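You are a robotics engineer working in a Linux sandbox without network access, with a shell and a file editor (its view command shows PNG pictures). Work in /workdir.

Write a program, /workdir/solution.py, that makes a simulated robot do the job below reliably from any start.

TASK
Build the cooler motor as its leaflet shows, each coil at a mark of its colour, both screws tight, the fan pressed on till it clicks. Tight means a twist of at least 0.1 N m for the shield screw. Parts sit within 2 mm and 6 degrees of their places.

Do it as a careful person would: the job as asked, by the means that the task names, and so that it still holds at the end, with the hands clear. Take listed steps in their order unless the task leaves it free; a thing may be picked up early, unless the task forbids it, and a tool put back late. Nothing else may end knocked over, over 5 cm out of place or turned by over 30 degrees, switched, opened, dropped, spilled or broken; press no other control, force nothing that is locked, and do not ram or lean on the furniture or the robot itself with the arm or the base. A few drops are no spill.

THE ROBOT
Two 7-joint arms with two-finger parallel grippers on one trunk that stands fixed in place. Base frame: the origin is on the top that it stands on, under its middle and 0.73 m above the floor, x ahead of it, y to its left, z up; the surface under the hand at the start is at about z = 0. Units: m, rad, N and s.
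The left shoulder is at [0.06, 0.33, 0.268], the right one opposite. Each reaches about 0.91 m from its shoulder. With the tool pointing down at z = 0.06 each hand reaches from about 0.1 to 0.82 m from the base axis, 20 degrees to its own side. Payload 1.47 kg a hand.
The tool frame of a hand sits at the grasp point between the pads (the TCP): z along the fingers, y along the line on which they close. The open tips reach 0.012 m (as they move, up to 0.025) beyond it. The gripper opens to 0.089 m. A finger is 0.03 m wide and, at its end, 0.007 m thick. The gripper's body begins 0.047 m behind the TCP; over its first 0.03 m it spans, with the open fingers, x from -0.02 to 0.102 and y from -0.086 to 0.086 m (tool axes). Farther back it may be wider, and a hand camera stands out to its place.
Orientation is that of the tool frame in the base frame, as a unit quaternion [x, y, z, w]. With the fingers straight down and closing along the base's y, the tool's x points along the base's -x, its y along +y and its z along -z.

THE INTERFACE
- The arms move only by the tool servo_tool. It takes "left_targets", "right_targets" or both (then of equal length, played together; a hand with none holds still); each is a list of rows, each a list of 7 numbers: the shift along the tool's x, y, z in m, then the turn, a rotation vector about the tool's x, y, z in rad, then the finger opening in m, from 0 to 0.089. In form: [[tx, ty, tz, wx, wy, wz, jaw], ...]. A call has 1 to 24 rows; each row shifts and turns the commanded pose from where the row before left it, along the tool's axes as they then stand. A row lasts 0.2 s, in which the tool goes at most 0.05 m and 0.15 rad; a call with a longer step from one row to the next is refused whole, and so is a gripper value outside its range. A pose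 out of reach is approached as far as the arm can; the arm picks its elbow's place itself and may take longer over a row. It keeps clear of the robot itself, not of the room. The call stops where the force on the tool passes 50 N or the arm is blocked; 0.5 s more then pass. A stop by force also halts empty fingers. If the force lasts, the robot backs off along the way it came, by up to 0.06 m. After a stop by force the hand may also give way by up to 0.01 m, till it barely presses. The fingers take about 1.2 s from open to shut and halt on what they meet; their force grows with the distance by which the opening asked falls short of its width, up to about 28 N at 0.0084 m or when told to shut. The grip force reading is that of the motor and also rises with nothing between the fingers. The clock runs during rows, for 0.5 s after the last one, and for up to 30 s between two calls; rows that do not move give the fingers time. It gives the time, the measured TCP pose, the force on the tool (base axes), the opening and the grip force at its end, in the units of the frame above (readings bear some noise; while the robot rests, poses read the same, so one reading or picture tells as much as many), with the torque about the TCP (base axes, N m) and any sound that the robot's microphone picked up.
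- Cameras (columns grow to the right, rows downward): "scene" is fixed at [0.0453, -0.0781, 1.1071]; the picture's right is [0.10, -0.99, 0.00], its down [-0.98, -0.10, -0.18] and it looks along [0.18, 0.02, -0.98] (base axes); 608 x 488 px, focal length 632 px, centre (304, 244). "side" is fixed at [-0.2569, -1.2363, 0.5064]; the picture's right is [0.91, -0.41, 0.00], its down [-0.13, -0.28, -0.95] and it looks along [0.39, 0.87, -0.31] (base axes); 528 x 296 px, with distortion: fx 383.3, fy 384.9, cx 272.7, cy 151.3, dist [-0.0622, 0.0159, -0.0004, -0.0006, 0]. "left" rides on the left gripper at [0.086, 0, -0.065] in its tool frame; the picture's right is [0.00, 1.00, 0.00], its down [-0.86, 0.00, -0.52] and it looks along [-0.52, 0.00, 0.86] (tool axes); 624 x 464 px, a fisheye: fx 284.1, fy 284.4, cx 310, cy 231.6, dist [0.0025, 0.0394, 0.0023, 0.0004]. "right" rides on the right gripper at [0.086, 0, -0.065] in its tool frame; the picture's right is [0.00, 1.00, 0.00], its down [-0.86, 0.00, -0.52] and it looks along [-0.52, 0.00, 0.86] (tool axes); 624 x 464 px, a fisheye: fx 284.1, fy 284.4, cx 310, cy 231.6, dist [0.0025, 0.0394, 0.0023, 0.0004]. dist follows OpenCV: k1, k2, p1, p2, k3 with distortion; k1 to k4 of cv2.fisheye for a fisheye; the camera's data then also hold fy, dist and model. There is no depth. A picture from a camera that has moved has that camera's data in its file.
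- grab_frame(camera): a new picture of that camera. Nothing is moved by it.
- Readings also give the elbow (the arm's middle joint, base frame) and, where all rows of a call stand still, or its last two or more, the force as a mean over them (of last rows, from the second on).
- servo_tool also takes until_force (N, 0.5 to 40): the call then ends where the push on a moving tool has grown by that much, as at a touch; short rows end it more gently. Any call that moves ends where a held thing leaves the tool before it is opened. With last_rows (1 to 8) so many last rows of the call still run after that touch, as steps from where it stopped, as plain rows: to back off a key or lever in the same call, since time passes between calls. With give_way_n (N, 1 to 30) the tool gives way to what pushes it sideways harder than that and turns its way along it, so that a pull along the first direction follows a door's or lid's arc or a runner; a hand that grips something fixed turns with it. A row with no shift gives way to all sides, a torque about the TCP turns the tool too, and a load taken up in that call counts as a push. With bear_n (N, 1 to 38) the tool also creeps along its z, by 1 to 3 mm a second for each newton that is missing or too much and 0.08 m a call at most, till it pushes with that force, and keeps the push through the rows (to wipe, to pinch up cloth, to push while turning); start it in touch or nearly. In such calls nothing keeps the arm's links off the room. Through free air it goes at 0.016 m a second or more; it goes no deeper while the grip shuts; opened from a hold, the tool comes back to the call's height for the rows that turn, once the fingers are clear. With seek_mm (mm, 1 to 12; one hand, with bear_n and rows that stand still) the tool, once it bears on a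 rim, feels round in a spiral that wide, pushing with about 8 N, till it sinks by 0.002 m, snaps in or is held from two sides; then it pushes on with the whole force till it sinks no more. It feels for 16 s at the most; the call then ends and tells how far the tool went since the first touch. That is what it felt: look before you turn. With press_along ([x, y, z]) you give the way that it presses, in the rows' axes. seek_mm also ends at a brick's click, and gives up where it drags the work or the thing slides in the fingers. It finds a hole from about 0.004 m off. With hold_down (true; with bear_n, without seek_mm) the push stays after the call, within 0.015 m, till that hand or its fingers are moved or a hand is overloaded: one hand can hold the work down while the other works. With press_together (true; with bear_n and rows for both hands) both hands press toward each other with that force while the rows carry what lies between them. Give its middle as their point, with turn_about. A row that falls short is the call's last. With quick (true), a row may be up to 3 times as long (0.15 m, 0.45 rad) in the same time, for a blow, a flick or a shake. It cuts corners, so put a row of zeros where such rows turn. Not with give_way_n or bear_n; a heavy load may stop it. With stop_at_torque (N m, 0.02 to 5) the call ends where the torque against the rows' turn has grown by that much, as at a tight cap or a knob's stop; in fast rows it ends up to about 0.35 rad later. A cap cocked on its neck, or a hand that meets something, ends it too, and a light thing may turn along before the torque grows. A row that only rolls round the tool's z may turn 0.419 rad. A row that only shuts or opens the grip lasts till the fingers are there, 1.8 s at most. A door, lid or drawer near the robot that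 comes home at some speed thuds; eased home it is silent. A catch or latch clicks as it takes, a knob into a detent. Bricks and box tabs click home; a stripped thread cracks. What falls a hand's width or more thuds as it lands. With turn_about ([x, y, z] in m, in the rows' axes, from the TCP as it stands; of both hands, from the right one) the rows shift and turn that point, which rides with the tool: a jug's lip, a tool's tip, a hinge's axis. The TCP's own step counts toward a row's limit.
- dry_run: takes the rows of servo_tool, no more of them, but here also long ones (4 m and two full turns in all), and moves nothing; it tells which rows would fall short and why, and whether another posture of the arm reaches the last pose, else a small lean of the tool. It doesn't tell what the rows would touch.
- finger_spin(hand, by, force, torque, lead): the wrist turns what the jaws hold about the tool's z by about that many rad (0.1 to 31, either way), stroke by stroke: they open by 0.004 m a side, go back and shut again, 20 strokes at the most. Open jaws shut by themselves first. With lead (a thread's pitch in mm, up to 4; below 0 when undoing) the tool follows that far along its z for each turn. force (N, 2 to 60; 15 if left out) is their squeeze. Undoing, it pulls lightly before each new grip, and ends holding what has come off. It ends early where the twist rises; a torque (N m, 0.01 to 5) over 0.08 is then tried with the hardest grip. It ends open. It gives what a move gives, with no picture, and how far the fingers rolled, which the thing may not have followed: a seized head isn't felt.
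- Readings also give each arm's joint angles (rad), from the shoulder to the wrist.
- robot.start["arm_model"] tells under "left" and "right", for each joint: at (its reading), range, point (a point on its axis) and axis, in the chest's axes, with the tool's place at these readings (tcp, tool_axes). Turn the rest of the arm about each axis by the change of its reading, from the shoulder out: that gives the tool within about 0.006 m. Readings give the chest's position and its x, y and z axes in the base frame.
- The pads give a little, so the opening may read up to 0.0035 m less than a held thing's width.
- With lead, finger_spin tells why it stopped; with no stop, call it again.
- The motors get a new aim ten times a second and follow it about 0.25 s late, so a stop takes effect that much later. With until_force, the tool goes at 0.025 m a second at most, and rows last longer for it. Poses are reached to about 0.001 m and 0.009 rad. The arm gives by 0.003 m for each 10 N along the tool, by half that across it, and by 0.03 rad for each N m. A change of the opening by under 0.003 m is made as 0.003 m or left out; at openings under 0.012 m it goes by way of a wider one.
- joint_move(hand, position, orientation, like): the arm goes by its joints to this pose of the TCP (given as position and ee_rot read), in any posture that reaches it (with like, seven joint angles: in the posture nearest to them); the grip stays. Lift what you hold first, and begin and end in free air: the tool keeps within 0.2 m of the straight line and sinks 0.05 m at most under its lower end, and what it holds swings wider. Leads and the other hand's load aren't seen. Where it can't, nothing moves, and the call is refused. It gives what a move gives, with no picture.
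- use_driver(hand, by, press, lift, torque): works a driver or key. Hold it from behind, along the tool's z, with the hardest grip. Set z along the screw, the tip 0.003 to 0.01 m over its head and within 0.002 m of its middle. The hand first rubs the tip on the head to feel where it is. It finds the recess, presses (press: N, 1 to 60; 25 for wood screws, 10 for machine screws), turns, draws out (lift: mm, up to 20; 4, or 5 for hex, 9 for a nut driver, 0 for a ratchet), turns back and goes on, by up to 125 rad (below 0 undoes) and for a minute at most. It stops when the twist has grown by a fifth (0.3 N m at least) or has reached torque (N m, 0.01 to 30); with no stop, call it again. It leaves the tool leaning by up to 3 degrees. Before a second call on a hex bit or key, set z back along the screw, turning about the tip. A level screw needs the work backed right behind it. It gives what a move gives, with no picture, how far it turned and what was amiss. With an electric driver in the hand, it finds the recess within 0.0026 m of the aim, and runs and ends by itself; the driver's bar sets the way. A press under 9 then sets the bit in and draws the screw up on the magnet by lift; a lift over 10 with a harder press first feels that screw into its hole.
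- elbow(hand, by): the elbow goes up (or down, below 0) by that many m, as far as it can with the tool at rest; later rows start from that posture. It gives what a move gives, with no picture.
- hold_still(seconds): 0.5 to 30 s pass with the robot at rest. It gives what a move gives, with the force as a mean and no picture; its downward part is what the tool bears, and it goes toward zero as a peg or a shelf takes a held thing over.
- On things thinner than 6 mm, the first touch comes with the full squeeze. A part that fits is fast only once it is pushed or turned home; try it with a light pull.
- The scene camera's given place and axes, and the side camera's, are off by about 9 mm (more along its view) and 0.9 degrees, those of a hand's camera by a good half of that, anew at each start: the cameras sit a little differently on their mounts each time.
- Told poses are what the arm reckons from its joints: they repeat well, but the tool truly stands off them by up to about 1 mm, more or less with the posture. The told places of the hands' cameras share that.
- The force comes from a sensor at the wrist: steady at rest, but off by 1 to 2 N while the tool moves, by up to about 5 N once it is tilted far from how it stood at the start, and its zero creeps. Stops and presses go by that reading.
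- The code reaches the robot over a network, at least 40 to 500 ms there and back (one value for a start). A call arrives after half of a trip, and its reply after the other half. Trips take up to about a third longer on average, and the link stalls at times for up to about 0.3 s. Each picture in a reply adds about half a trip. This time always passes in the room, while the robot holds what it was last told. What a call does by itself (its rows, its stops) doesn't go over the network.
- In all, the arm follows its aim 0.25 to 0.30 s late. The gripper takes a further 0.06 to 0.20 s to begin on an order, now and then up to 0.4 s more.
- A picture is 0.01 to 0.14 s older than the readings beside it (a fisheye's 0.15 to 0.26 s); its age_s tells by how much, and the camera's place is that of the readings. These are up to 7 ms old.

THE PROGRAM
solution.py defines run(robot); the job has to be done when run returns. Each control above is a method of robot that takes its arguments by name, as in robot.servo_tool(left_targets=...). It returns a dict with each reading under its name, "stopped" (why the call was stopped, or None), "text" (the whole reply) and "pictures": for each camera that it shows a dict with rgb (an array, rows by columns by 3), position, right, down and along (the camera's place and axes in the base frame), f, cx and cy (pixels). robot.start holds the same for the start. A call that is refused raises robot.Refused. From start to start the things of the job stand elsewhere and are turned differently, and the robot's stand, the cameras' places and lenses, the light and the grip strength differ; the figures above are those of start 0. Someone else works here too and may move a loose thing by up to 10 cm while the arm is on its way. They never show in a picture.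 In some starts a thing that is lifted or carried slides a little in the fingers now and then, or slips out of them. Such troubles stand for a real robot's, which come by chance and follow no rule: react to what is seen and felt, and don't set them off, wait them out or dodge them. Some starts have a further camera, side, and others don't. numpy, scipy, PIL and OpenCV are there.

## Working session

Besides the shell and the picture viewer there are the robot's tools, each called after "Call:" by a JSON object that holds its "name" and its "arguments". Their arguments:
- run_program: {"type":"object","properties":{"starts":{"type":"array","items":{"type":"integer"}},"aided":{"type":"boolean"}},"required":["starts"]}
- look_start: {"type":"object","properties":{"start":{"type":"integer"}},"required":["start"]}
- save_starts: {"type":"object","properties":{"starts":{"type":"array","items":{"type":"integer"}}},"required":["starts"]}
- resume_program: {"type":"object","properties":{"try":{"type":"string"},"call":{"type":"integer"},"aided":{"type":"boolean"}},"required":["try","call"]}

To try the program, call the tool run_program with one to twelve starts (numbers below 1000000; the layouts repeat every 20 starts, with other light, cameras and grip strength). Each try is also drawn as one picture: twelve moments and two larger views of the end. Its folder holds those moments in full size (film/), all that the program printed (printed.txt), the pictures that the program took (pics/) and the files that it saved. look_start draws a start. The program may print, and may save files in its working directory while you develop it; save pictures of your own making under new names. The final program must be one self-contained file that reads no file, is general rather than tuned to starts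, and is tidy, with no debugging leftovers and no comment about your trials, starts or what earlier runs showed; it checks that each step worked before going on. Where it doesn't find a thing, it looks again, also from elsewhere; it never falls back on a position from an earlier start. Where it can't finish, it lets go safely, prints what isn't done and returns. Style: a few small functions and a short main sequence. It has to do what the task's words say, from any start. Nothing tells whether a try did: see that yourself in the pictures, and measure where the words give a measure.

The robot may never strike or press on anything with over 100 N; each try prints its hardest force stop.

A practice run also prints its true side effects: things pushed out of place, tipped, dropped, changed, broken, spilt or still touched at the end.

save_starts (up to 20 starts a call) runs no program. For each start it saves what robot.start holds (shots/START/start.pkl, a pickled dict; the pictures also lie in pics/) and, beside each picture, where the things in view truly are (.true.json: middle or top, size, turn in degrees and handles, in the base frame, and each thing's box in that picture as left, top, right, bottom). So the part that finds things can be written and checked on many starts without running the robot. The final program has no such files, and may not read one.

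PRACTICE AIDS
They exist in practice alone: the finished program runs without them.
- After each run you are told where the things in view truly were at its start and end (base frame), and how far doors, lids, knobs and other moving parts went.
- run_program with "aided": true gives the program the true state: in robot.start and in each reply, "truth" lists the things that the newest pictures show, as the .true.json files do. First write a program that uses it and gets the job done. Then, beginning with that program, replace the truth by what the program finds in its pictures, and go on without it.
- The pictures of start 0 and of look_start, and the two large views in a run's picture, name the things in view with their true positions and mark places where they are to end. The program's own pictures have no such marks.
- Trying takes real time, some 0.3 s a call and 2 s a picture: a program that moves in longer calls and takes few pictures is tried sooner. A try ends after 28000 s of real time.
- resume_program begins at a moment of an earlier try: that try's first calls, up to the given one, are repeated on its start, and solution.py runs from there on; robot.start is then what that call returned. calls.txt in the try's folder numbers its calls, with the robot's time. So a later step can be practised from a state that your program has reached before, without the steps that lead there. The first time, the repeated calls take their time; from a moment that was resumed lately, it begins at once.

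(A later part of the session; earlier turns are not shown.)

View /workdir/v/scenes0.png

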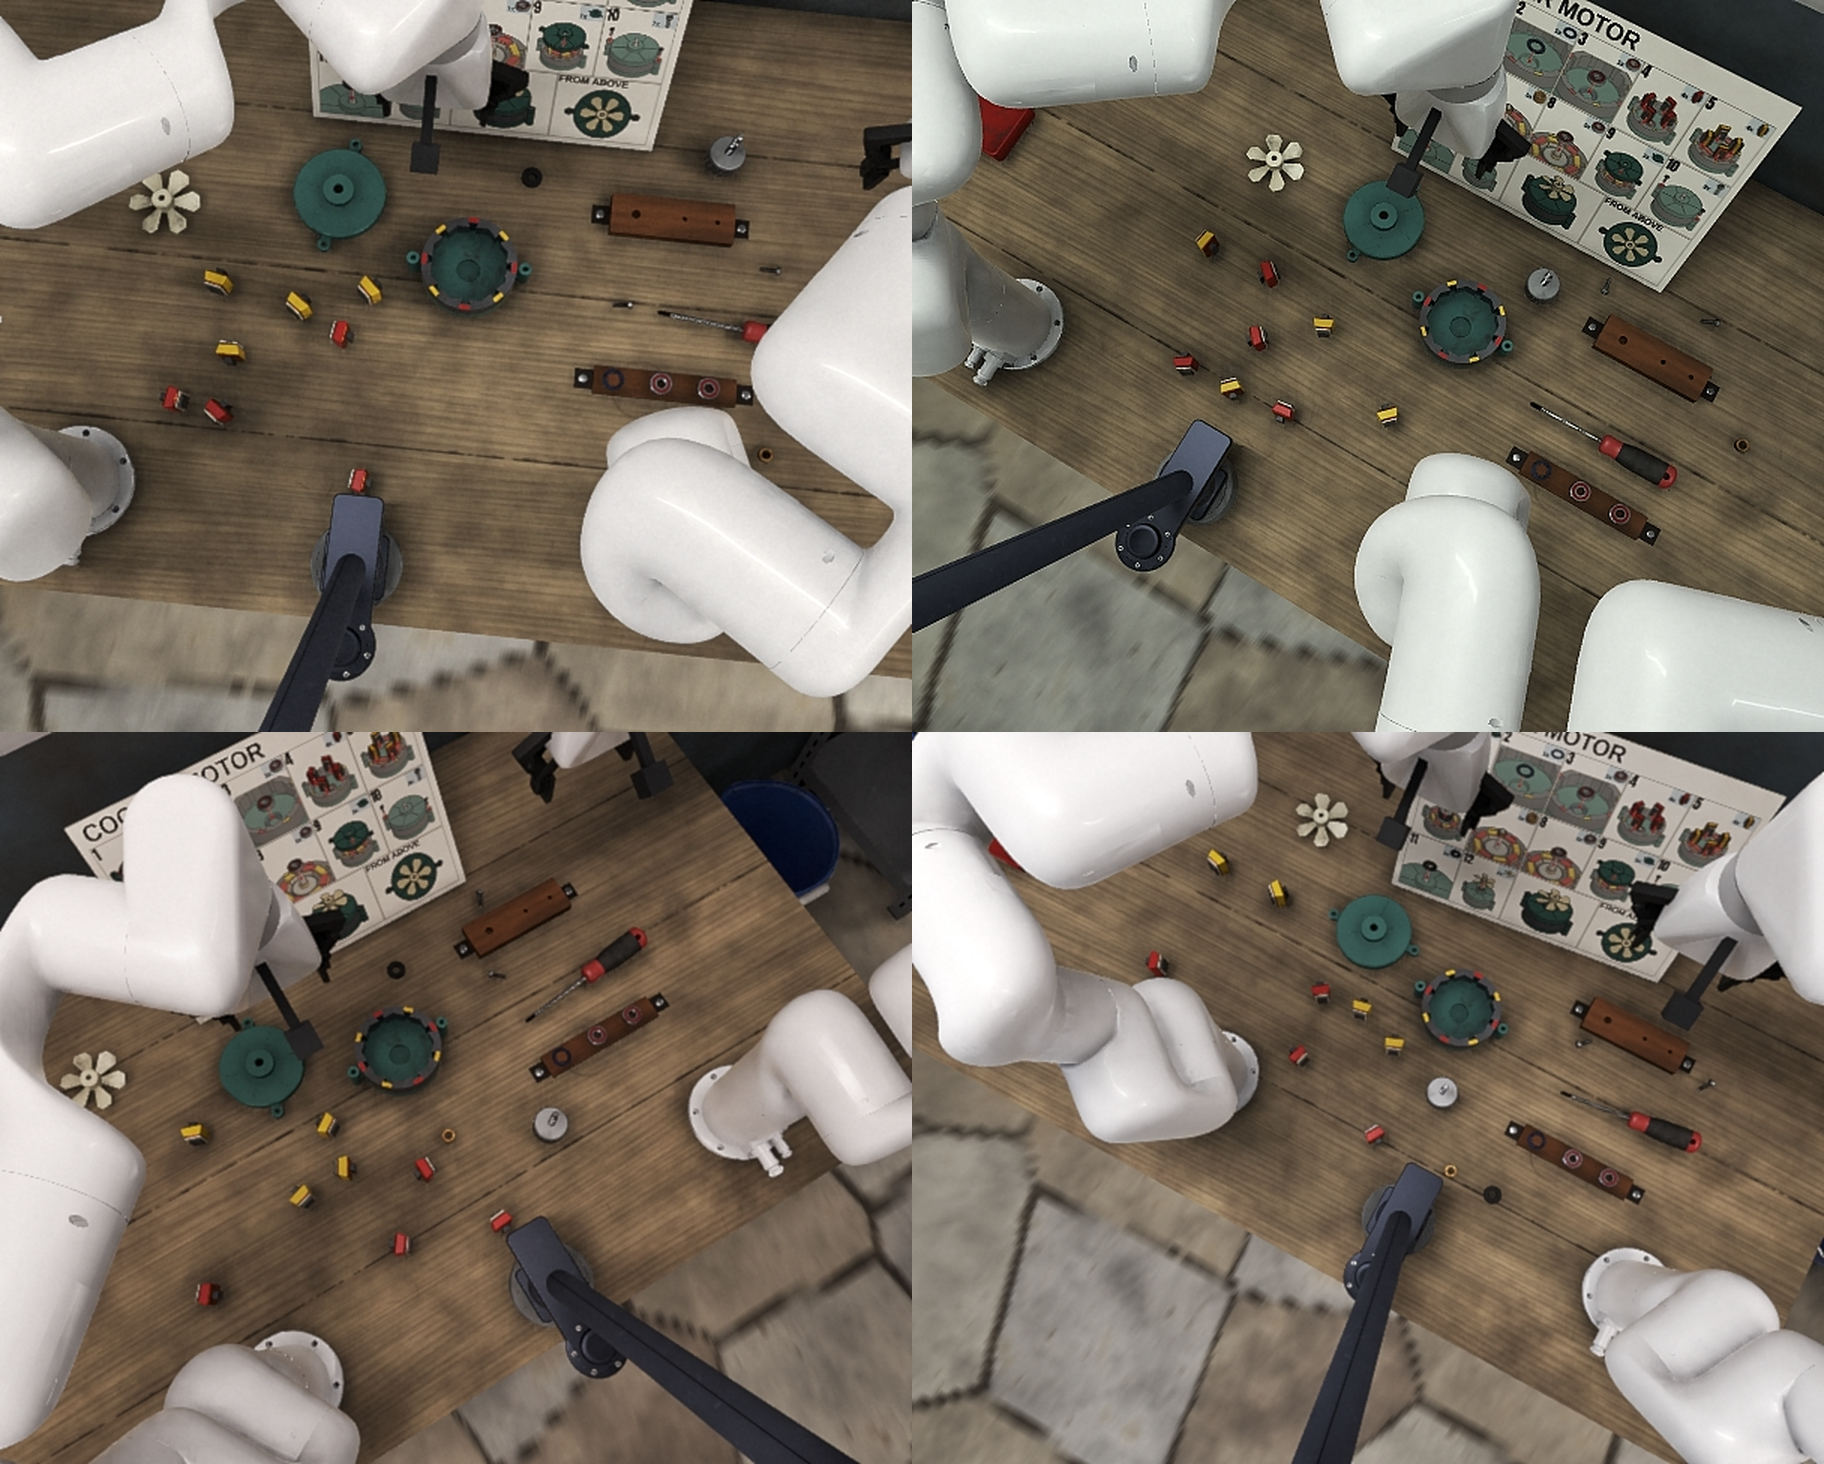

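View /workdir/v/scenes1.png

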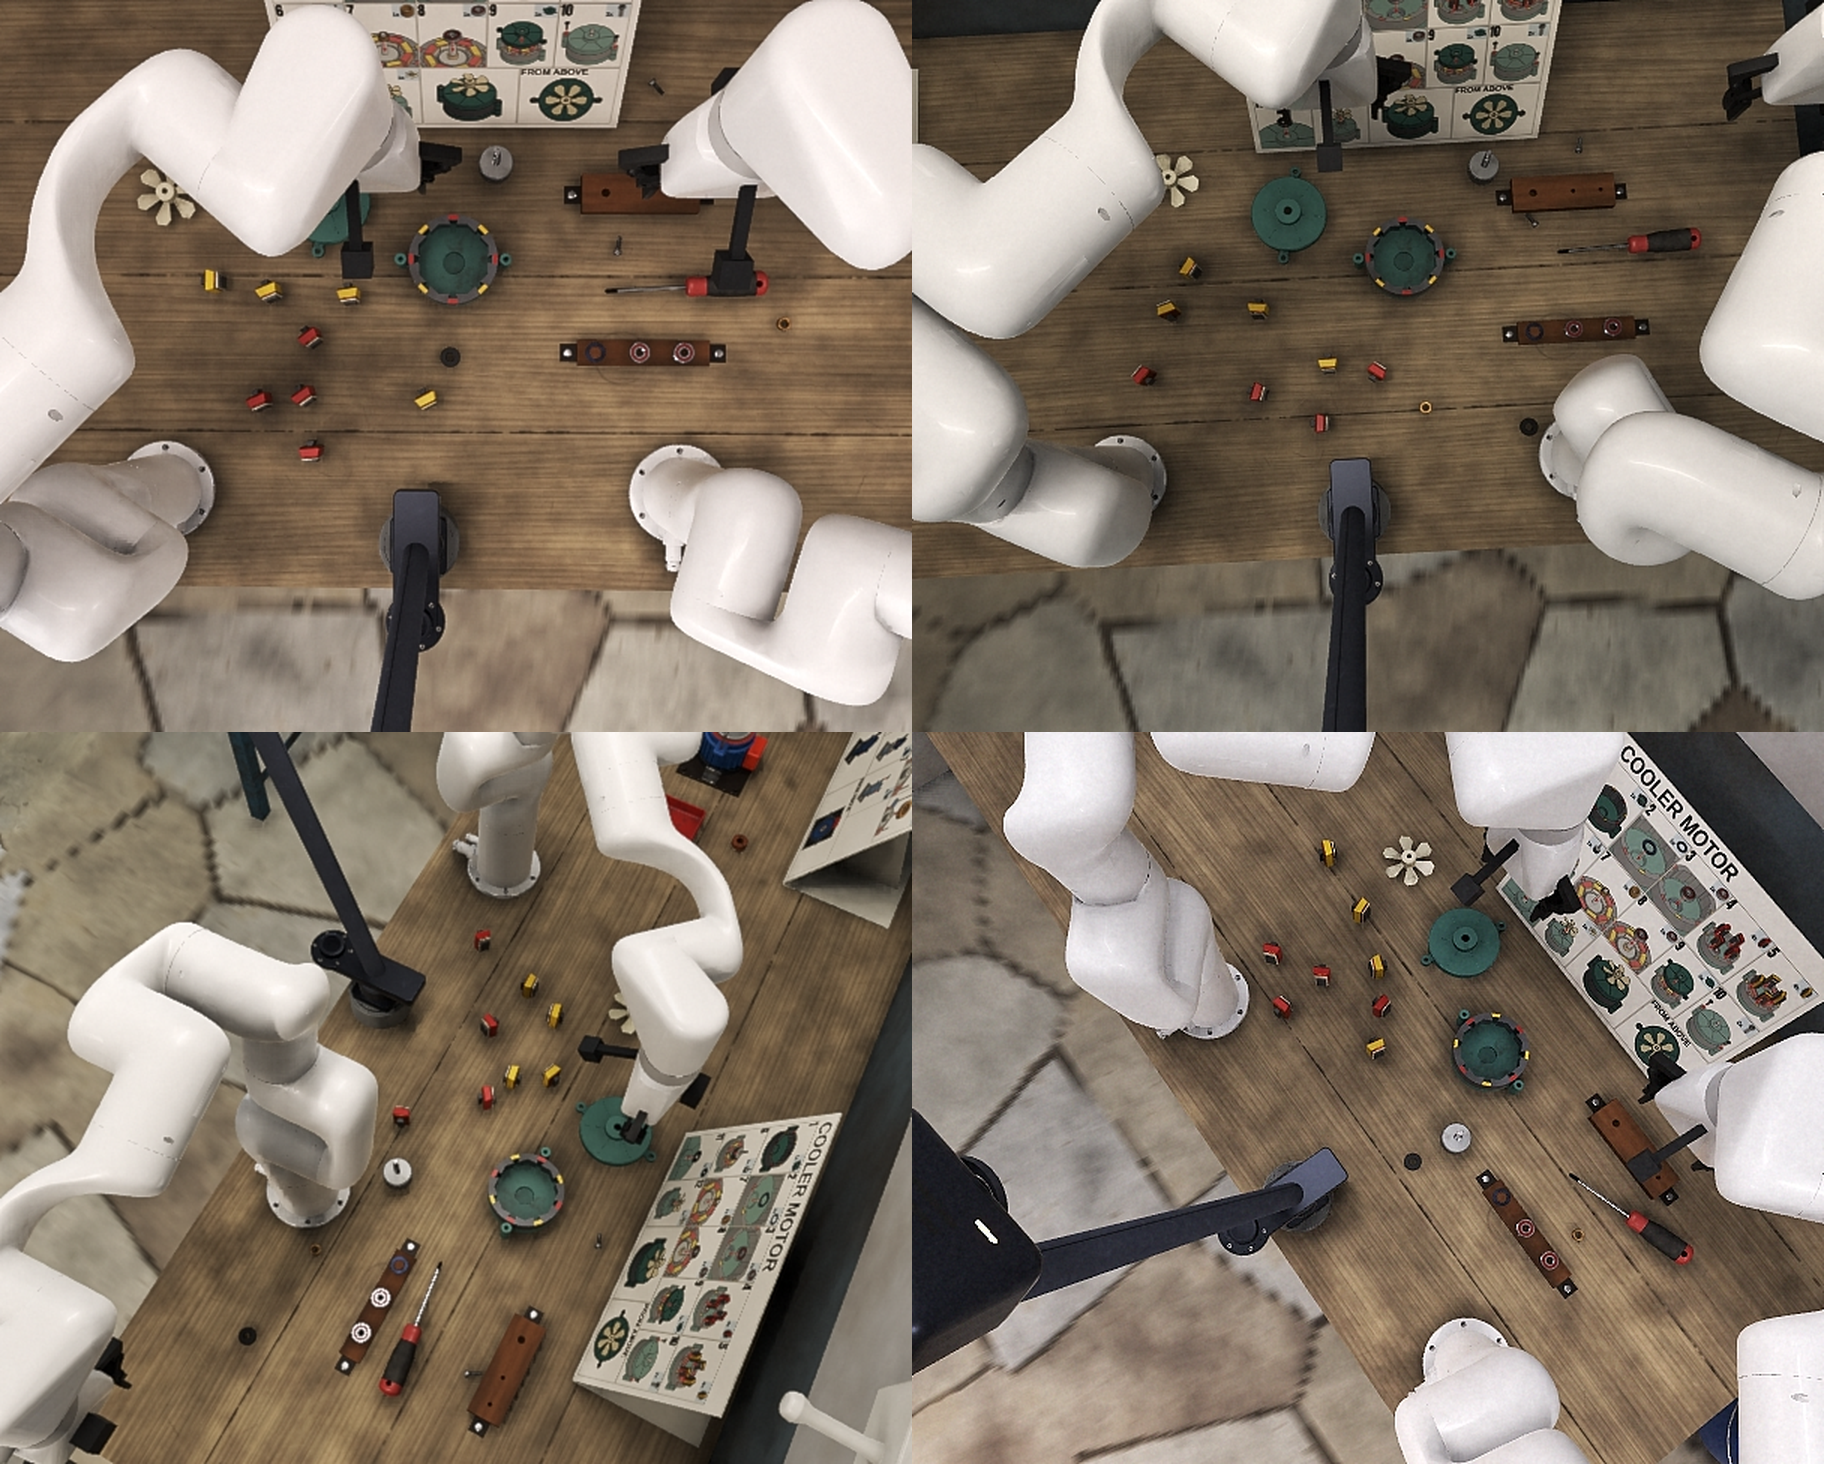

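View /workdir/v/scenes2.png

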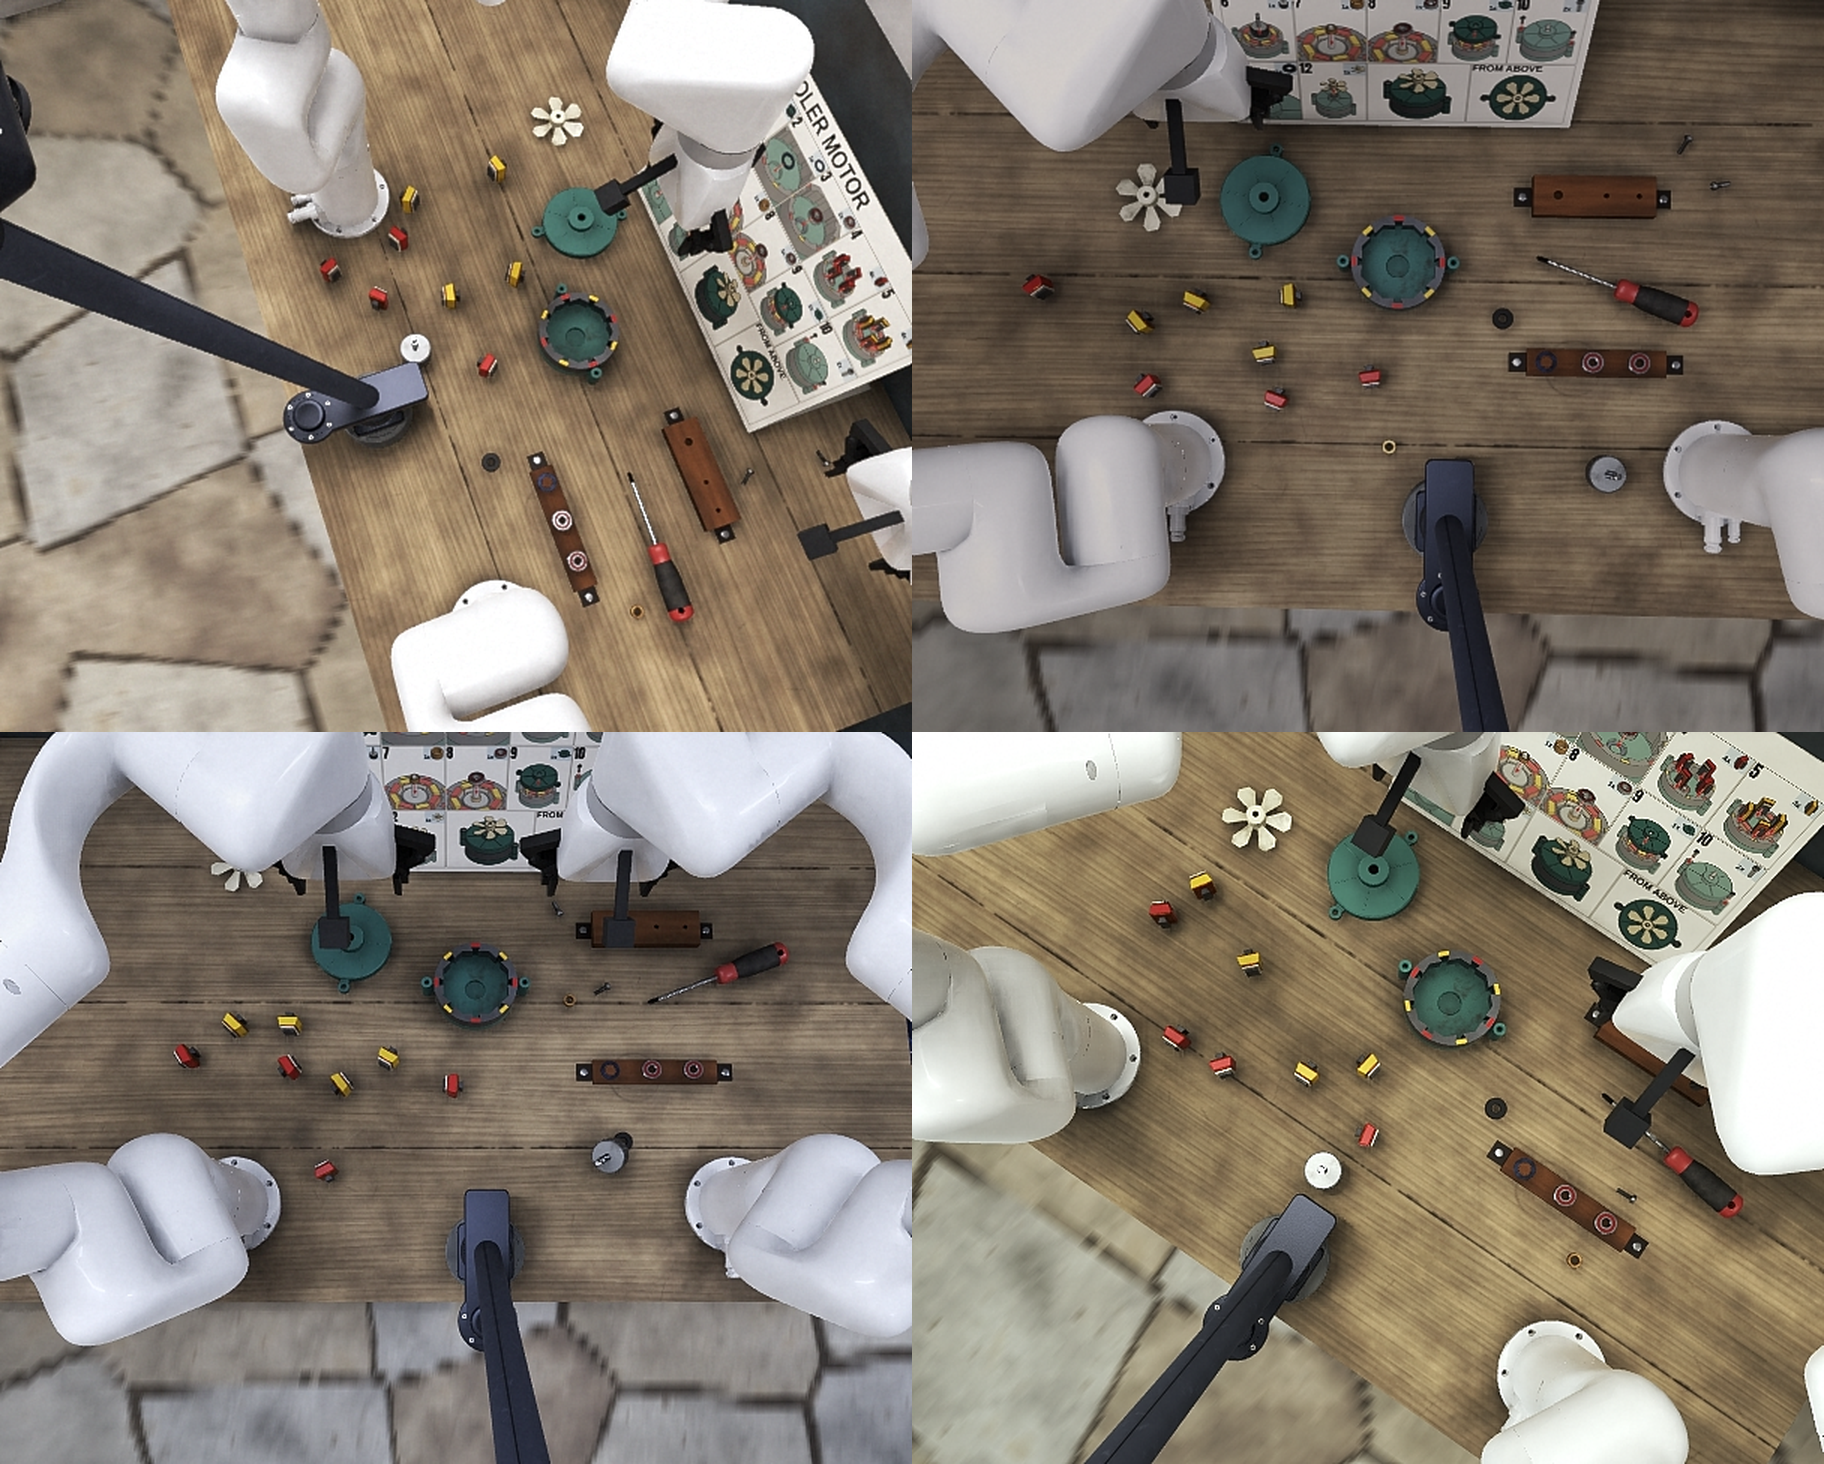

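```bash
cd /workdir; cat > tl.py <<'E'
import json,glob,pickle,collections
import numpy as np
allt=collections.defaultdict(list)
for s in range(20):
    seen={}
    for f in glob.glob(f'shots/{s}/pics/*.true.json'):
        for t in json.load(open(f))['things']:
            seen[(t['name'],tuple(t.get('centre',t.get('top',[]))))]=t
    for k,t in seen.items(): allt[k[0]].append((s,t))
    d=pickle.load(open(f'shots/{s}/start.pkl','rb'))
    print(s,len(seen),d['left_position'],d['right_position'],d['chest position'],d['pictures']['scene']['position'],d['pictures']['scene']['f'],d['pictures']['left']['f'],d['pictures']['left']['rgb'].shape, d['arm_model']['left']['point'][0])
for n,l in allt.items():
    c=np.array([t['centre'] for s,t in l]); sz=np.array([t['size'] for s,t in l])
    print(n,len(l),c.min(0),c.max(0),sz.min(0),sz.max(0), set(k for s,t in l for k in t))
for n in ['blued spring washer','upper motor shield','cage rotor','shield screw','brass rotor spacer','black water slinger']:
    print(n,[(s,t['centre'][:2],t['yaw']) for s,t in allt[n]])
E
python3 tl.py
```

```text
0 16 [0.461, -0.0404, 0.2272] [0.4071, -0.4951, 0.2958] [0.0, 0.0002, 0.2681] [ 0.0453 -0.0781  1.1071] 632.2 284.1 (464, 624, 3) [0.06, 0.33, 0.0]
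1 16 [0.4546, -0.0884, 0.2752] [0.1863, -0.7101, 0.304] [0.0, 0.0002, 0.2679] [ 0.0622 -0.2319  1.1257] 561.3 284.1 (464, 624, 3) [0.06, 0.33, 0.0]
2 16 [0.3754, 0.1116, 0.3162] [0.427, -0.2714, 0.3284] [0.0, -0.0001, 0.2679] [0.0353 0.1156 1.047 ] 541.0 284.1 (464, 624, 3) [0.06, 0.33, 0.0]
3 16 [0.421, 0.1927, 0.2976] [0.3727, -0.1189, 0.3401] [0.0001, -0.0, 0.2681] [2.0000e-04 4.6000e-02 1.0751e+00] 489.9 284.1 (464, 624, 3) [0.06, 0.33, 0.0]
4 16 [0.3904, 0.0311, 0.3168] [0.3778, -0.2674, 0.3527] [0.0, 0.0001, 0.268] [ 0.1913 -0.0669  1.0981] 565.5 284.1 (464, 624, 3) [0.06, 0.33, 0.0]
5 16 [0.4625, -0.0043, 0.3022] [0.4194, -0.4682, 0.3501] [0.0, -0.0, 0.268] [ 0.0928 -0.0362  1.0896] 505.2 284.1 (464, 624, 3) [0.06, 0.33, 0.0]
6 16 [0.4577, -0.0698, 0.2272] [0.0686, -0.7305, 0.3023] [-0.0001, -0.0002, 0.2681] [ 0.4411 -0.6303  1.435 ] 651.3 284.1 (464, 624, 3) [0.06, 0.33, 0.0]
7 16 [0.4422, 0.1364, 0.2685] [0.411, -0.213, 0.2581] [0.0, 0.0002, 0.268] [ 0.0324 -0.0976  1.1428] 507.4 284.1 (464, 624, 3) [0.06, 0.33, 0.0]
8 16 [0.3898, 0.0408, 0.3061] [0.4339, -0.3298, 0.3063] [-0.0, -0.0, 0.268] [ 0.0301 -0.2551  1.1078] 533.4 284.1 (464, 624, 3) [0.06, 0.33, 0.0]
9 16 [0.395, 0.2413, 0.3134] [0.5495, -0.3303, 0.3133] [0.0002, -0.0, 0.2678] [0.1218 0.0764 1.1626] 608.9 284.1 (464, 624, 3) [0.06, 0.33, 0.0]
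10 16 [0.3645, 0.1441, 0.3334] [0.3757, -0.1068, 0.3059] [-0.0002, 0.0001, 0.268] [-0.0032  0.0395  1.061 ] 531.3 284.1 (464, 624, 3) [0.06, 0.33, 0.0]
11 16 [0.4456, 0.1249, 0.2808] [0.3563, -0.163, 0.3219] [-0.0, 0.0001, 0.268] [ 0.1108 -0.0306  1.0718] 599.1 284.1 (464, 624, 3) [0.06, 0.33, 0.0]
12 16 [0.4629, 0.0168, 0.3465] [0.4205, -0.3702, 0.3022] [0.0001, -0.0001, 0.2681] [ 0.1139 -0.4407  1.405 ] 660.4 284.1 (464, 624, 3) [0.06, 0.33, 0.0]
13 16 [0.4931, -0.0011, 0.2739] [0.068, -0.7303, 0.3572] [-0.0001, 0.0, 0.268] [-0.0691 -0.2076  1.4671] 653.5 284.1 (464, 624, 3) [0.06, 0.33, 0.0]
14 16 [0.3891, 0.0456, 0.3104] [0.3908, -0.2484, 0.3209] [-0.0, 0.0002, 0.2681] [-0.0915 -0.1928  1.016 ] 563.7 284.1 (464, 624, 3) [0.06, 0.33, 0.0]
15 16 [0.4621, -0.0259, 0.2735] [0.3435, -0.3097, 0.3432] [-0.0001, -0.0, 0.268] [ 0.006  -0.0536  1.0951] 526.0 284.1 (464, 624, 3) [0.06, 0.33, 0.0]
16 16 [0.4589, 0.0612, 0.2277] [0.4173, -0.4081, 0.332] [-0.0002, 0.0, 0.268] [ 0.3095 -0.109   1.0969] 559.8 284.1 (464, 624, 3) [0.06, 0.33, 0.0]
17 16 [0.4533, 0.2344, 0.2654] [0.3725, -0.1216, 0.3539] [-0.0001, -0.0001, 0.2681] [0.0412 0.0905 1.0372] 510.7 284.1 (464, 624, 3) [0.06, 0.33, 0.0]
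18 16 [0.461, 0.0427, 0.25] [0.4025, -0.4255, 0.2629] [0.0, 0.0001, 0.268] [-0.0648  0.0672  1.0411] 553.3 284.1 (464, 624, 3) [0.06, 0.33, 0.0]
19 16 [0.4496, 0.1076, 0.2781] [0.4832, -0.3612, 0.2521] [-0.0001, -0.0002, 0.2681] [-0.0735  0.0588  1.0686] 561.4 284.1 (464, 624, 3) [0.06, 0.33, 0.0]
blued spring washer 20 [ 0.19  -0.472  0.015] [ 0.24  -0.122  0.015] [0.026 0.026 0.002] [0.026 0.026 0.002] {'centre', 'tilt', 'box', 'size', 'name', 'yaw', 'foot_top_z'}
sealed motor bearing 40 [ 0.19  -0.583  0.018] [ 0.24  -0.177  0.018] [0.026 0.026 0.008] [0.026 0.026 0.008] {'centre', 'tilt', 'box', 'size', 'name', 'yaw', 'foot_top_z'}
red pole coil 80 [ 0.001 -0.195  0.02 ] [0.354 0.499 0.02 ] [0.027 0.027 0.04 ] [0.027 0.027 0.04 ] {'centre', 'tilt', 'box', 'size', 'name', 'yaw', 'foot_top_z'}
yellow pole coil 80 [ 0.129 -0.166  0.02 ] [0.444 0.48  0.02 ] [0.027 0.027 0.04 ] [0.027 0.027 0.04 ] {'centre', 'tilt', 'box', 'size', 'name', 'yaw', 'foot_top_z'}
cage rotor 20 [ 0.057 -0.587  0.022] [0.527 0.062 0.042] [0.044 0.044 0.084] [0.044 0.044 0.084] {'centre', 'tilt', 'box', 'size', 'name', 'yaw', 'foot_top_z'}
brass rotor spacer 20 [ 0.083 -0.583  0.005] [0.49  0.067 0.005] [0.016 0.016 0.009] [0.016 0.016 0.009] {'centre', 'tilt', 'box', 'size', 'name', 'yaw', 'foot_top_z'}
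upper motor shield 20 [ 0.173 -0.127  0.013] [0.435 0.228 0.013] [0.148 0.112 0.026] [0.148 0.112 0.026] {'centre', 'tilt', 'box', 'size', 'name', 'yaw', 'foot_top_z'}
black water slinger 20 [ 0.093 -0.561  0.003] [0.575 0.047 0.003] [0.026 0.026 0.006] [0.026 0.026 0.006] {'centre', 'tilt', 'box', 'size', 'name', 'yaw', 'foot_top_z'}
shield screw 20 [ 0.283 -0.457  0.004] [ 0.587 -0.097  0.004] [0.011 0.011 0.024] [0.011 0.011 0.024] {'centre', 'tilt', 'box', 'size', 'name', 'yaw', 'foot_top_z'}
blued spring washer [(0, [0.24, -0.272], -90.0), (1, [0.24, -0.372], -90.0), (2, [0.24, -0.172], -90.0), (3, [0.19, -0.122], -90.0), (4, [0.24, -0.222], -90.0), (5, [0.24, -0.272], -90.0), (6, [0.24, -0.372], -90.0), (7, [0.24, -0.172], -90.0), (8, [0.19, -0.172], -90.0), (9, [0.19, -0.122], -90.0), (10, [0.24, -0.172], -90.0), (11, [0.24, -0.172], -90.0), (12, [0.24, -0.272], -90.0), (13, [0.24, -0.472], -90.0), (14, [0.19, -0.172], -90.0), (15, [0.24, -0.272], -90.0), (16, [0.24, -0.272], -90.0), (17, [0.24, -0.172], -90.0), (18, [0.24, -0.272], -90.0), (19, [0.24, -0.172], -90.0)]
upper motor shield [(0, [0.435, 0.075], -10.0), (1, [0.435, -0.025], -10.0), (2, [0.435, 0.175], -10.0), (3, [0.356, 0.228], 93.0), (4, [0.435, 0.125], -10.0), (5, [0.435, 0.075], -10.0), (6, [0.434, -0.03], -11.0), (7, [0.435, 0.175], -10.0), (8, [0.378, 0.176], -7.0), (9, [0.385, 0.225], -10.0), (10, [0.425, 0.183], -8.0), (11, [0.435, 0.175], -10.0), (12, [0.41, 0.083], 3.0), (13, [0.435, -0.125], -10.0), (14, [0.385, 0.175], -10.0), (15, [0.435, 0.075], -10.0), (16, [0.433, 0.08], -11.0), (17, [0.435, 0.175], -10.0), (18, [0.173, -0.127], -25.0), (19, [0.432, 0.189], -9.0)]
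cage rotor [(0, [0.527, -0.387], -80.0), (1, [0.454, -0.258], 4.0), (2, [0.168, -0.107], -63.0), (3, [0.185, 0.028], -71.0), (4, [0.479, -0.094], 29.0), (5, [0.484, -0.213], -71.0), (6, [0.172, -0.254], 137.0), (7, [0.236, -0.065], 137.0), (8, [0.08, 0.062], 147.0), (9, [0.057, -0.192], 101.0), (10, [0.119, -0.158], 131.0), (11, [0.106, 0.02], 143.0), (12, [0.408, -0.498], -171.0), (13, [0.153, -0.587], 118.0), (14, [0.26, -0.102], 179.0), (15, [0.505, -0.34], 11.0), (16, [0.352, -0.398], -91.0), (17, [0.245, -0.015], -103.0), (18, [0.475, -0.16], -70.0), (19, [0.23, 0.029], -46.0)]
shield screw [(0, [0.334, -0.278], 94.0), (1, [0.506, -0.334], -55.0), (2, [0.498, -0.203], 91.0), (3, [0.352, -0.121], -46.0), (4, [0.379, -0.253], -72.0), (5, [0.408, -0.282], 33.0), (6, [0.405, -0.457], 30.0), (7, [0.587, -0.228], -80.0), (8, [0.455, -0.256], -141.0), (9, [0.414, -0.337], -16.0), (10, [0.357, -0.167], 120.0), (11, [0.283, -0.289], 91.0), (12, [0.385, -0.227], -108.0), (13, [0.296, -0.396], 50.0), (14, [0.336, -0.097], 96.0), (15, [0.478, -0.17], 167.0), (16, [0.319, -0.244], -1.0), (17, [0.481, -0.119], -45.0), (18, [0.39, -0.318], -42.0), (19, [0.291, -0.128], 23.0)]
brass rotor spacer [(0, [0.171, -0.457], -79.0), (1, [0.4, -0.583], -162.0), (2, [0.227, 0.01], 99.0), (3, [0.095, -0.035], -166.0), (4, [0.278, -0.465], 87.0), (5, [0.139, -0.109], 88.0), (6, [0.118, -0.408], -148.0), (7, [0.299, -0.281], 107.0), (8, [0.242, -0.37], -122.0), (9, [0.083, 0.067], 82.0), (10, [0.341, -0.121], 34.0), (11, [0.185, -0.28], 92.0), (12, [0.381, -0.426], 144.0), (13, [0.211, -0.092], -95.0), (14, [0.34, -0.261], -15.0), (15, [0.49, -0.232], -174.0), (16, [0.187, 0.017], -112.0), (17, [0.469, 0.01], 48.0), (18, [0.111, -0.263], -45.0), (19, [0.241, -0.042], -10.0)]
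black water slinger [(0, [0.483, -0.156], -38.0), (1, [0.094, -0.418], 67.0), (2, [0.466, -0.048], -112.0), (3, [0.093, -0.103], 15.0), (4, [0.233, -0.036], 25.0), (5, [0.104, -0.256], -31.0), (6, [0.096, -0.561], -145.0), (7, [0.167, -0.055], -138.0), (8, [0.128, -0.119], -124.0), (9, [0.243, -0.07], 142.0), (10, [0.144, -0.188], -8.0), (11, [0.282, -0.106], 162.0), (12, [0.139, -0.377], -101.0), (13, [0.259, -0.336], 55.0), (14, [0.411, -0.02], -157.0), (15, [0.575, -0.368], -88.0), (16, [0.229, -0.019], -7.0), (17, [0.232, 0.047], 48.0), (18, [0.487, -0.289], -58.0), (19, [0.126, 0.001], 6.0)]
```

View /workdir/v/scenes3.png

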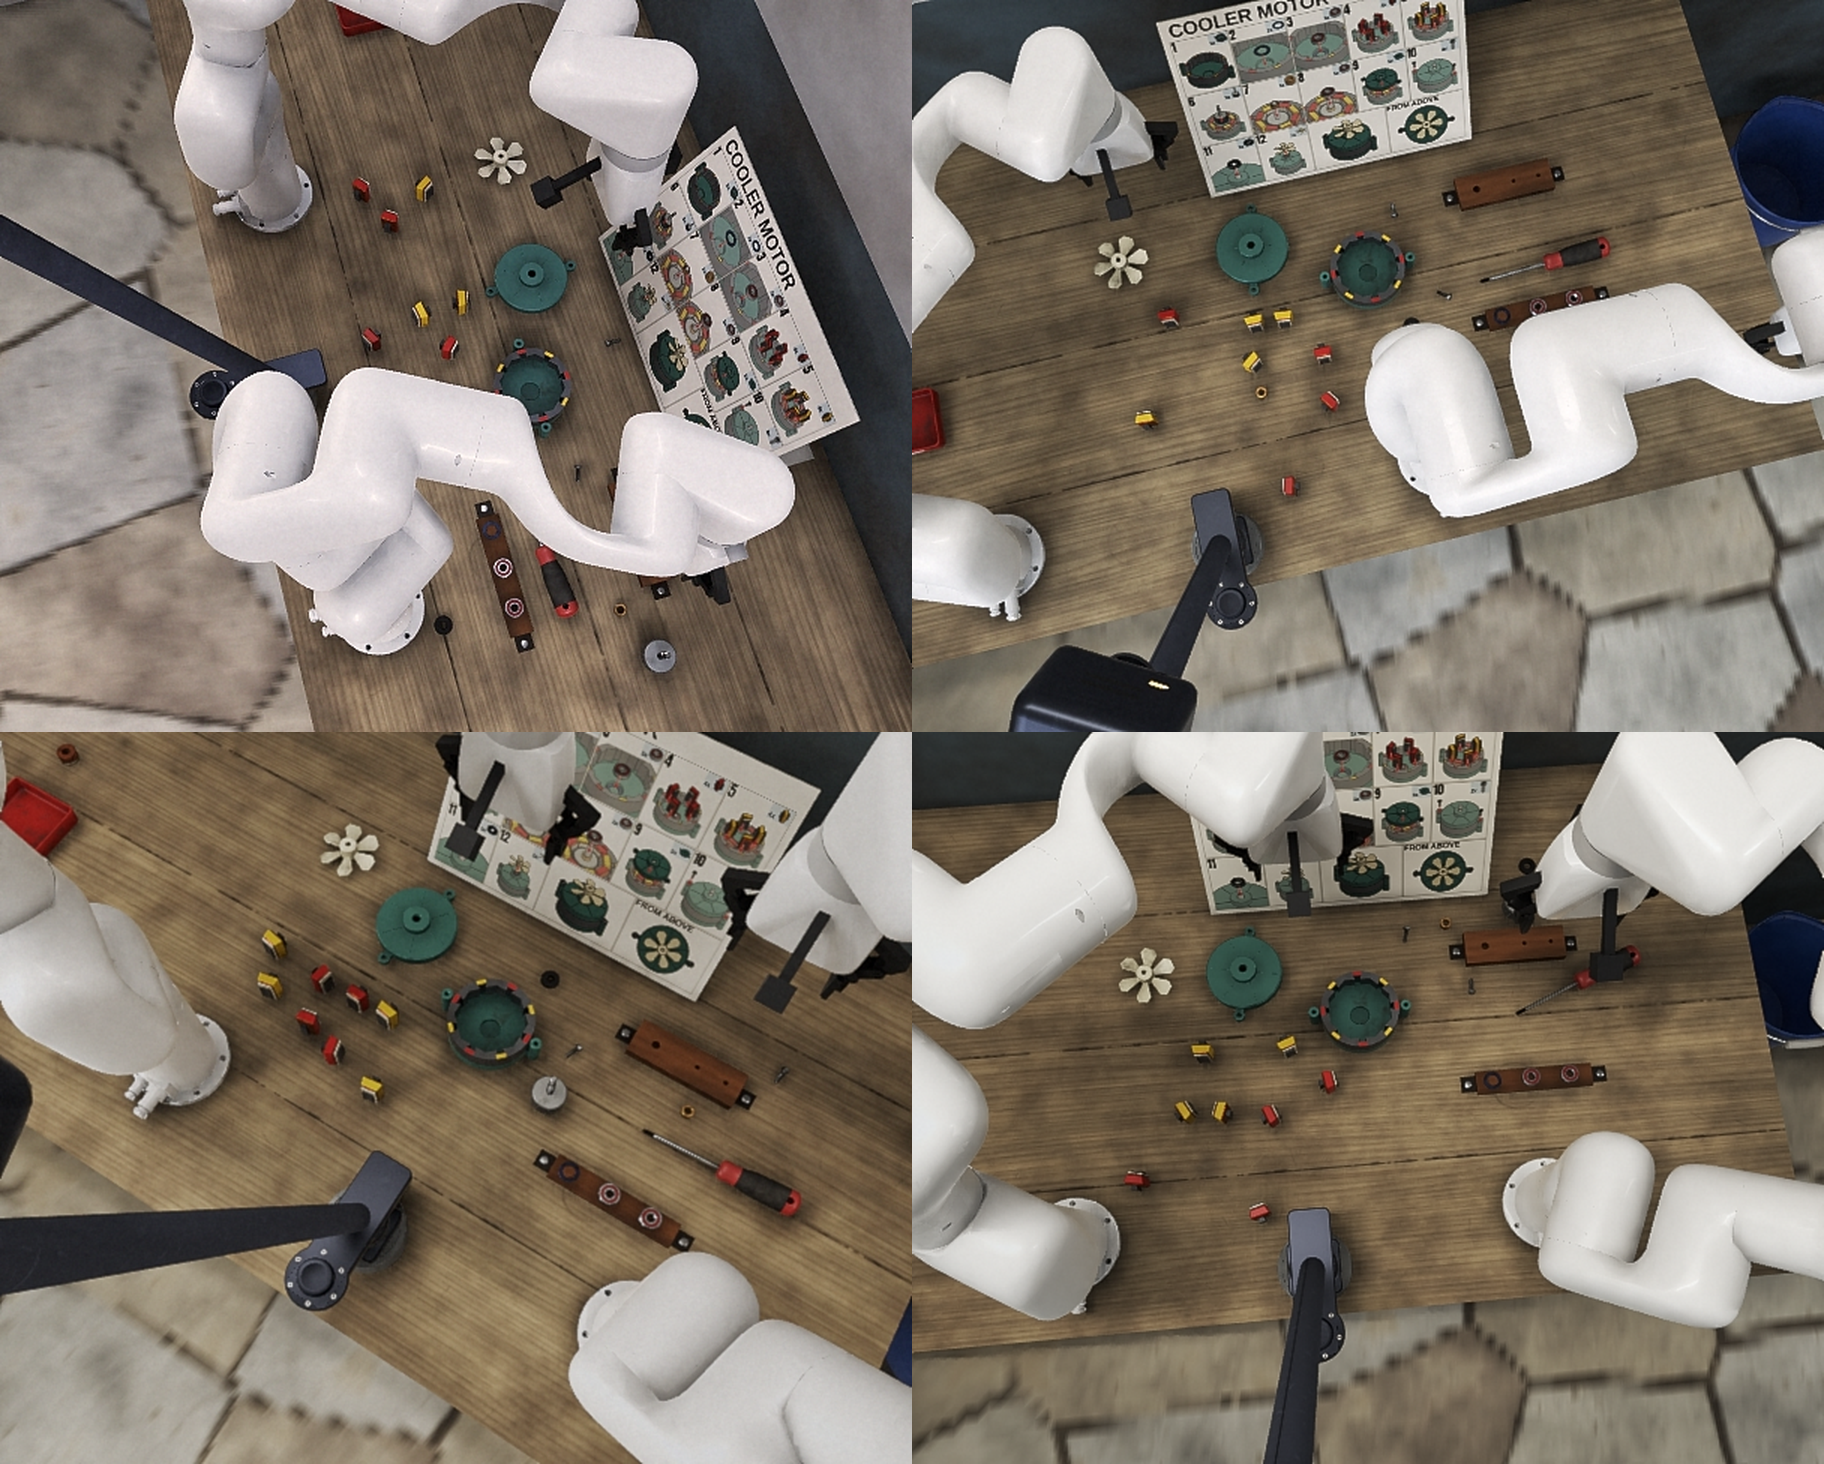

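View /workdir/v/scenes4.png

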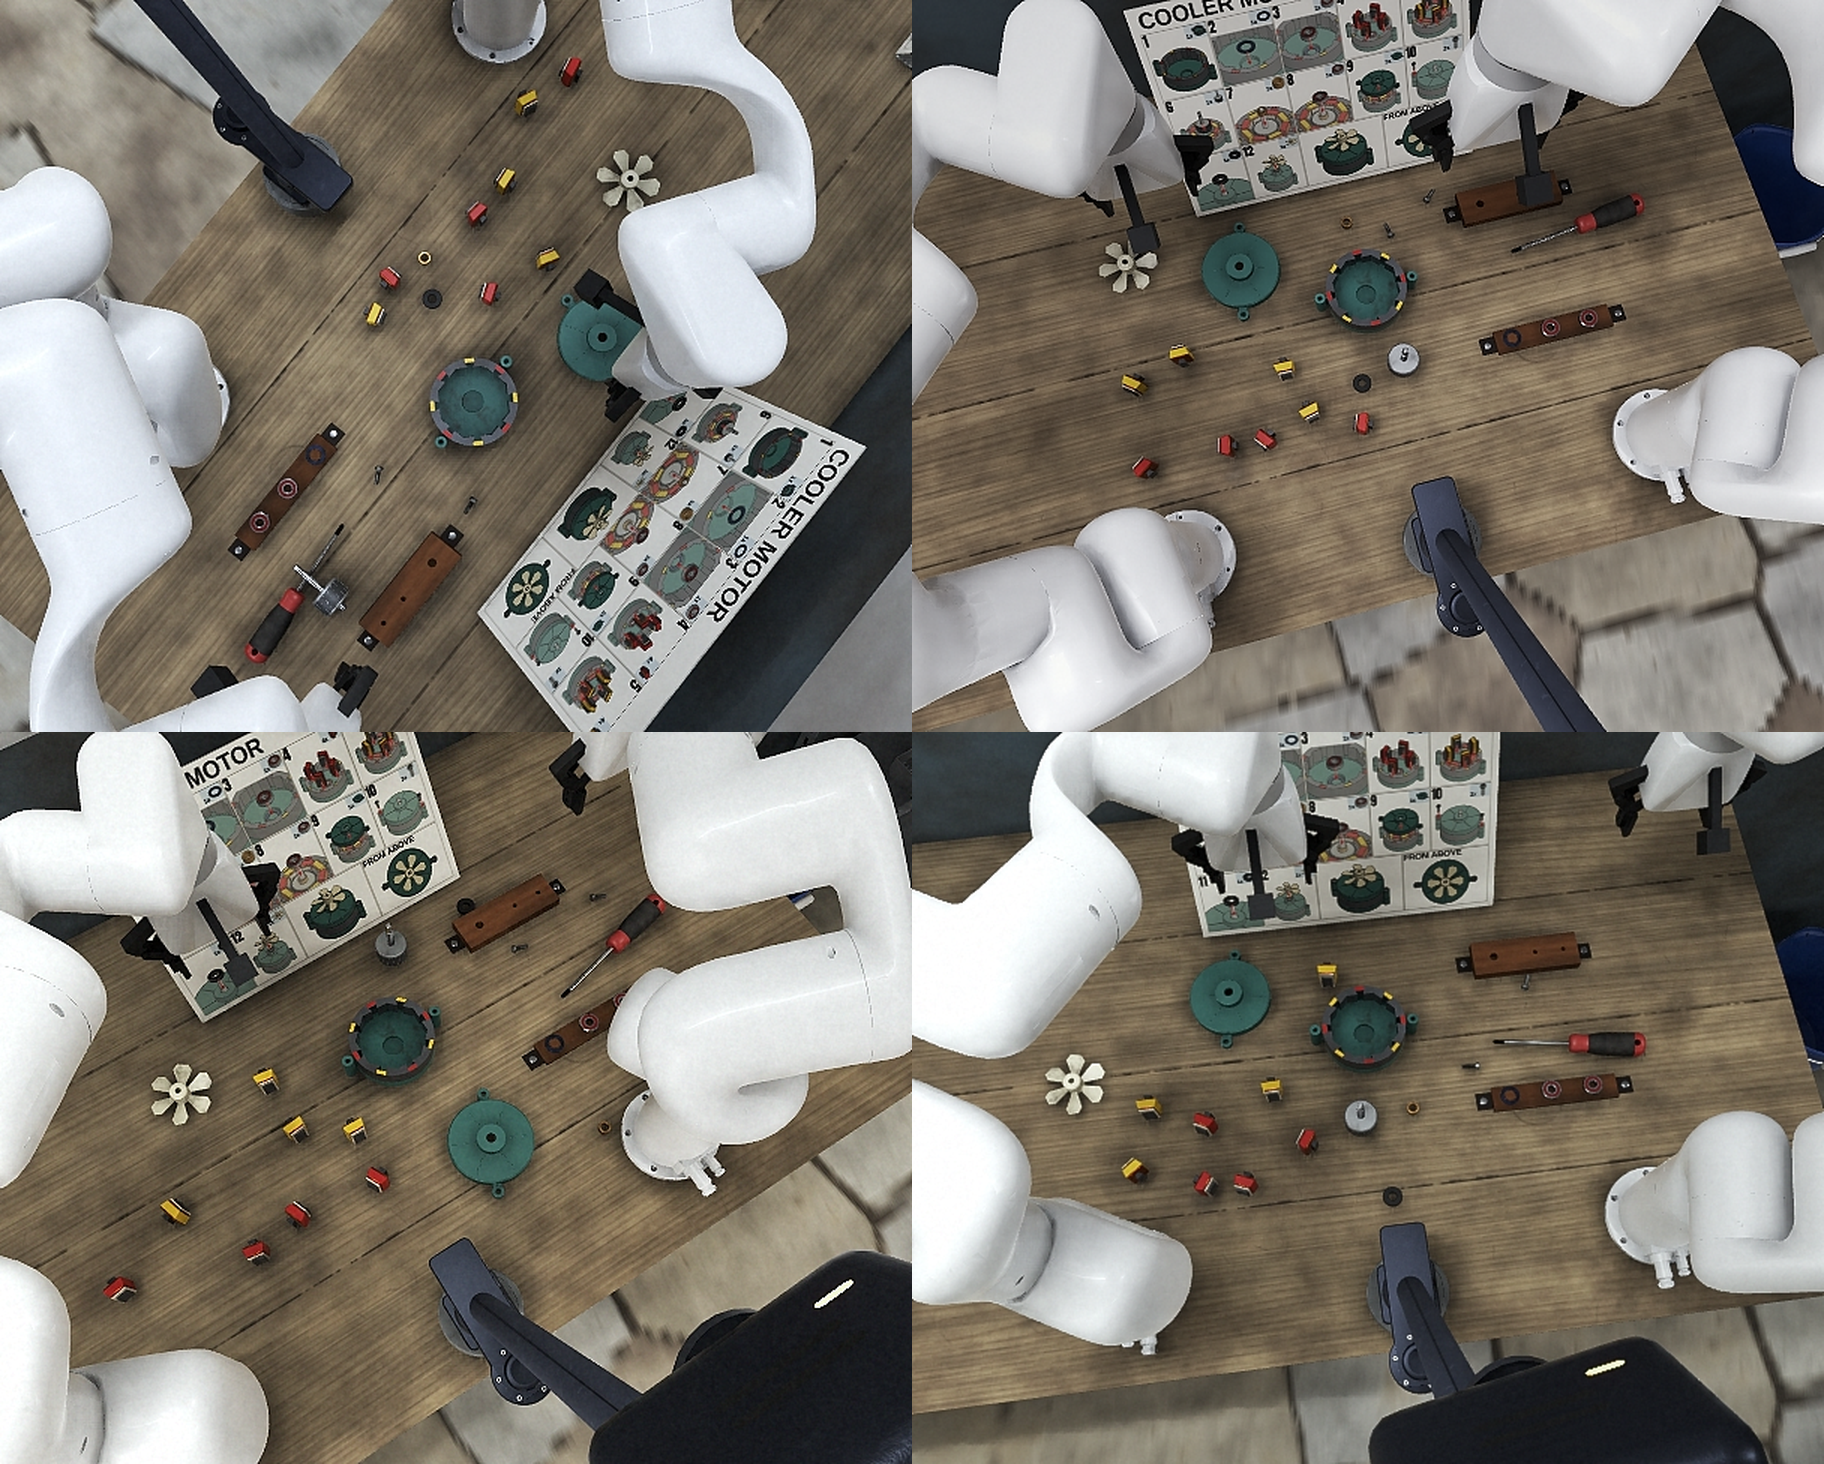

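```bash
cd /workdir; cat >> tl.py <<'E'
print('-----')
for n,l in allt.items():
    print(n, collections.Counter([t['tilt'] for s,t in l]), [(s,t['tilt']) for s,t in l if t['tilt']>3 and 'screw' not in n])
E
python3 tl.py | sed -n '/-----/,$p'
```

```text
-----
blued spring washer Counter({0: 20}) []
sealed motor bearing Counter({0: 40}) []
red pole coil Counter({0: 80}) []
yellow pole coil Counter({0: 80}) []
cage rotor Counter({0: 18, 31: 1, 90: 1}) [(10, 31), (16, 90)]
brass rotor spacer Counter({0: 20}) []
upper motor shield Counter({0: 20}) []
black water slinger Counter({0: 20}) []
shield screw Counter({81: 20}) []
```

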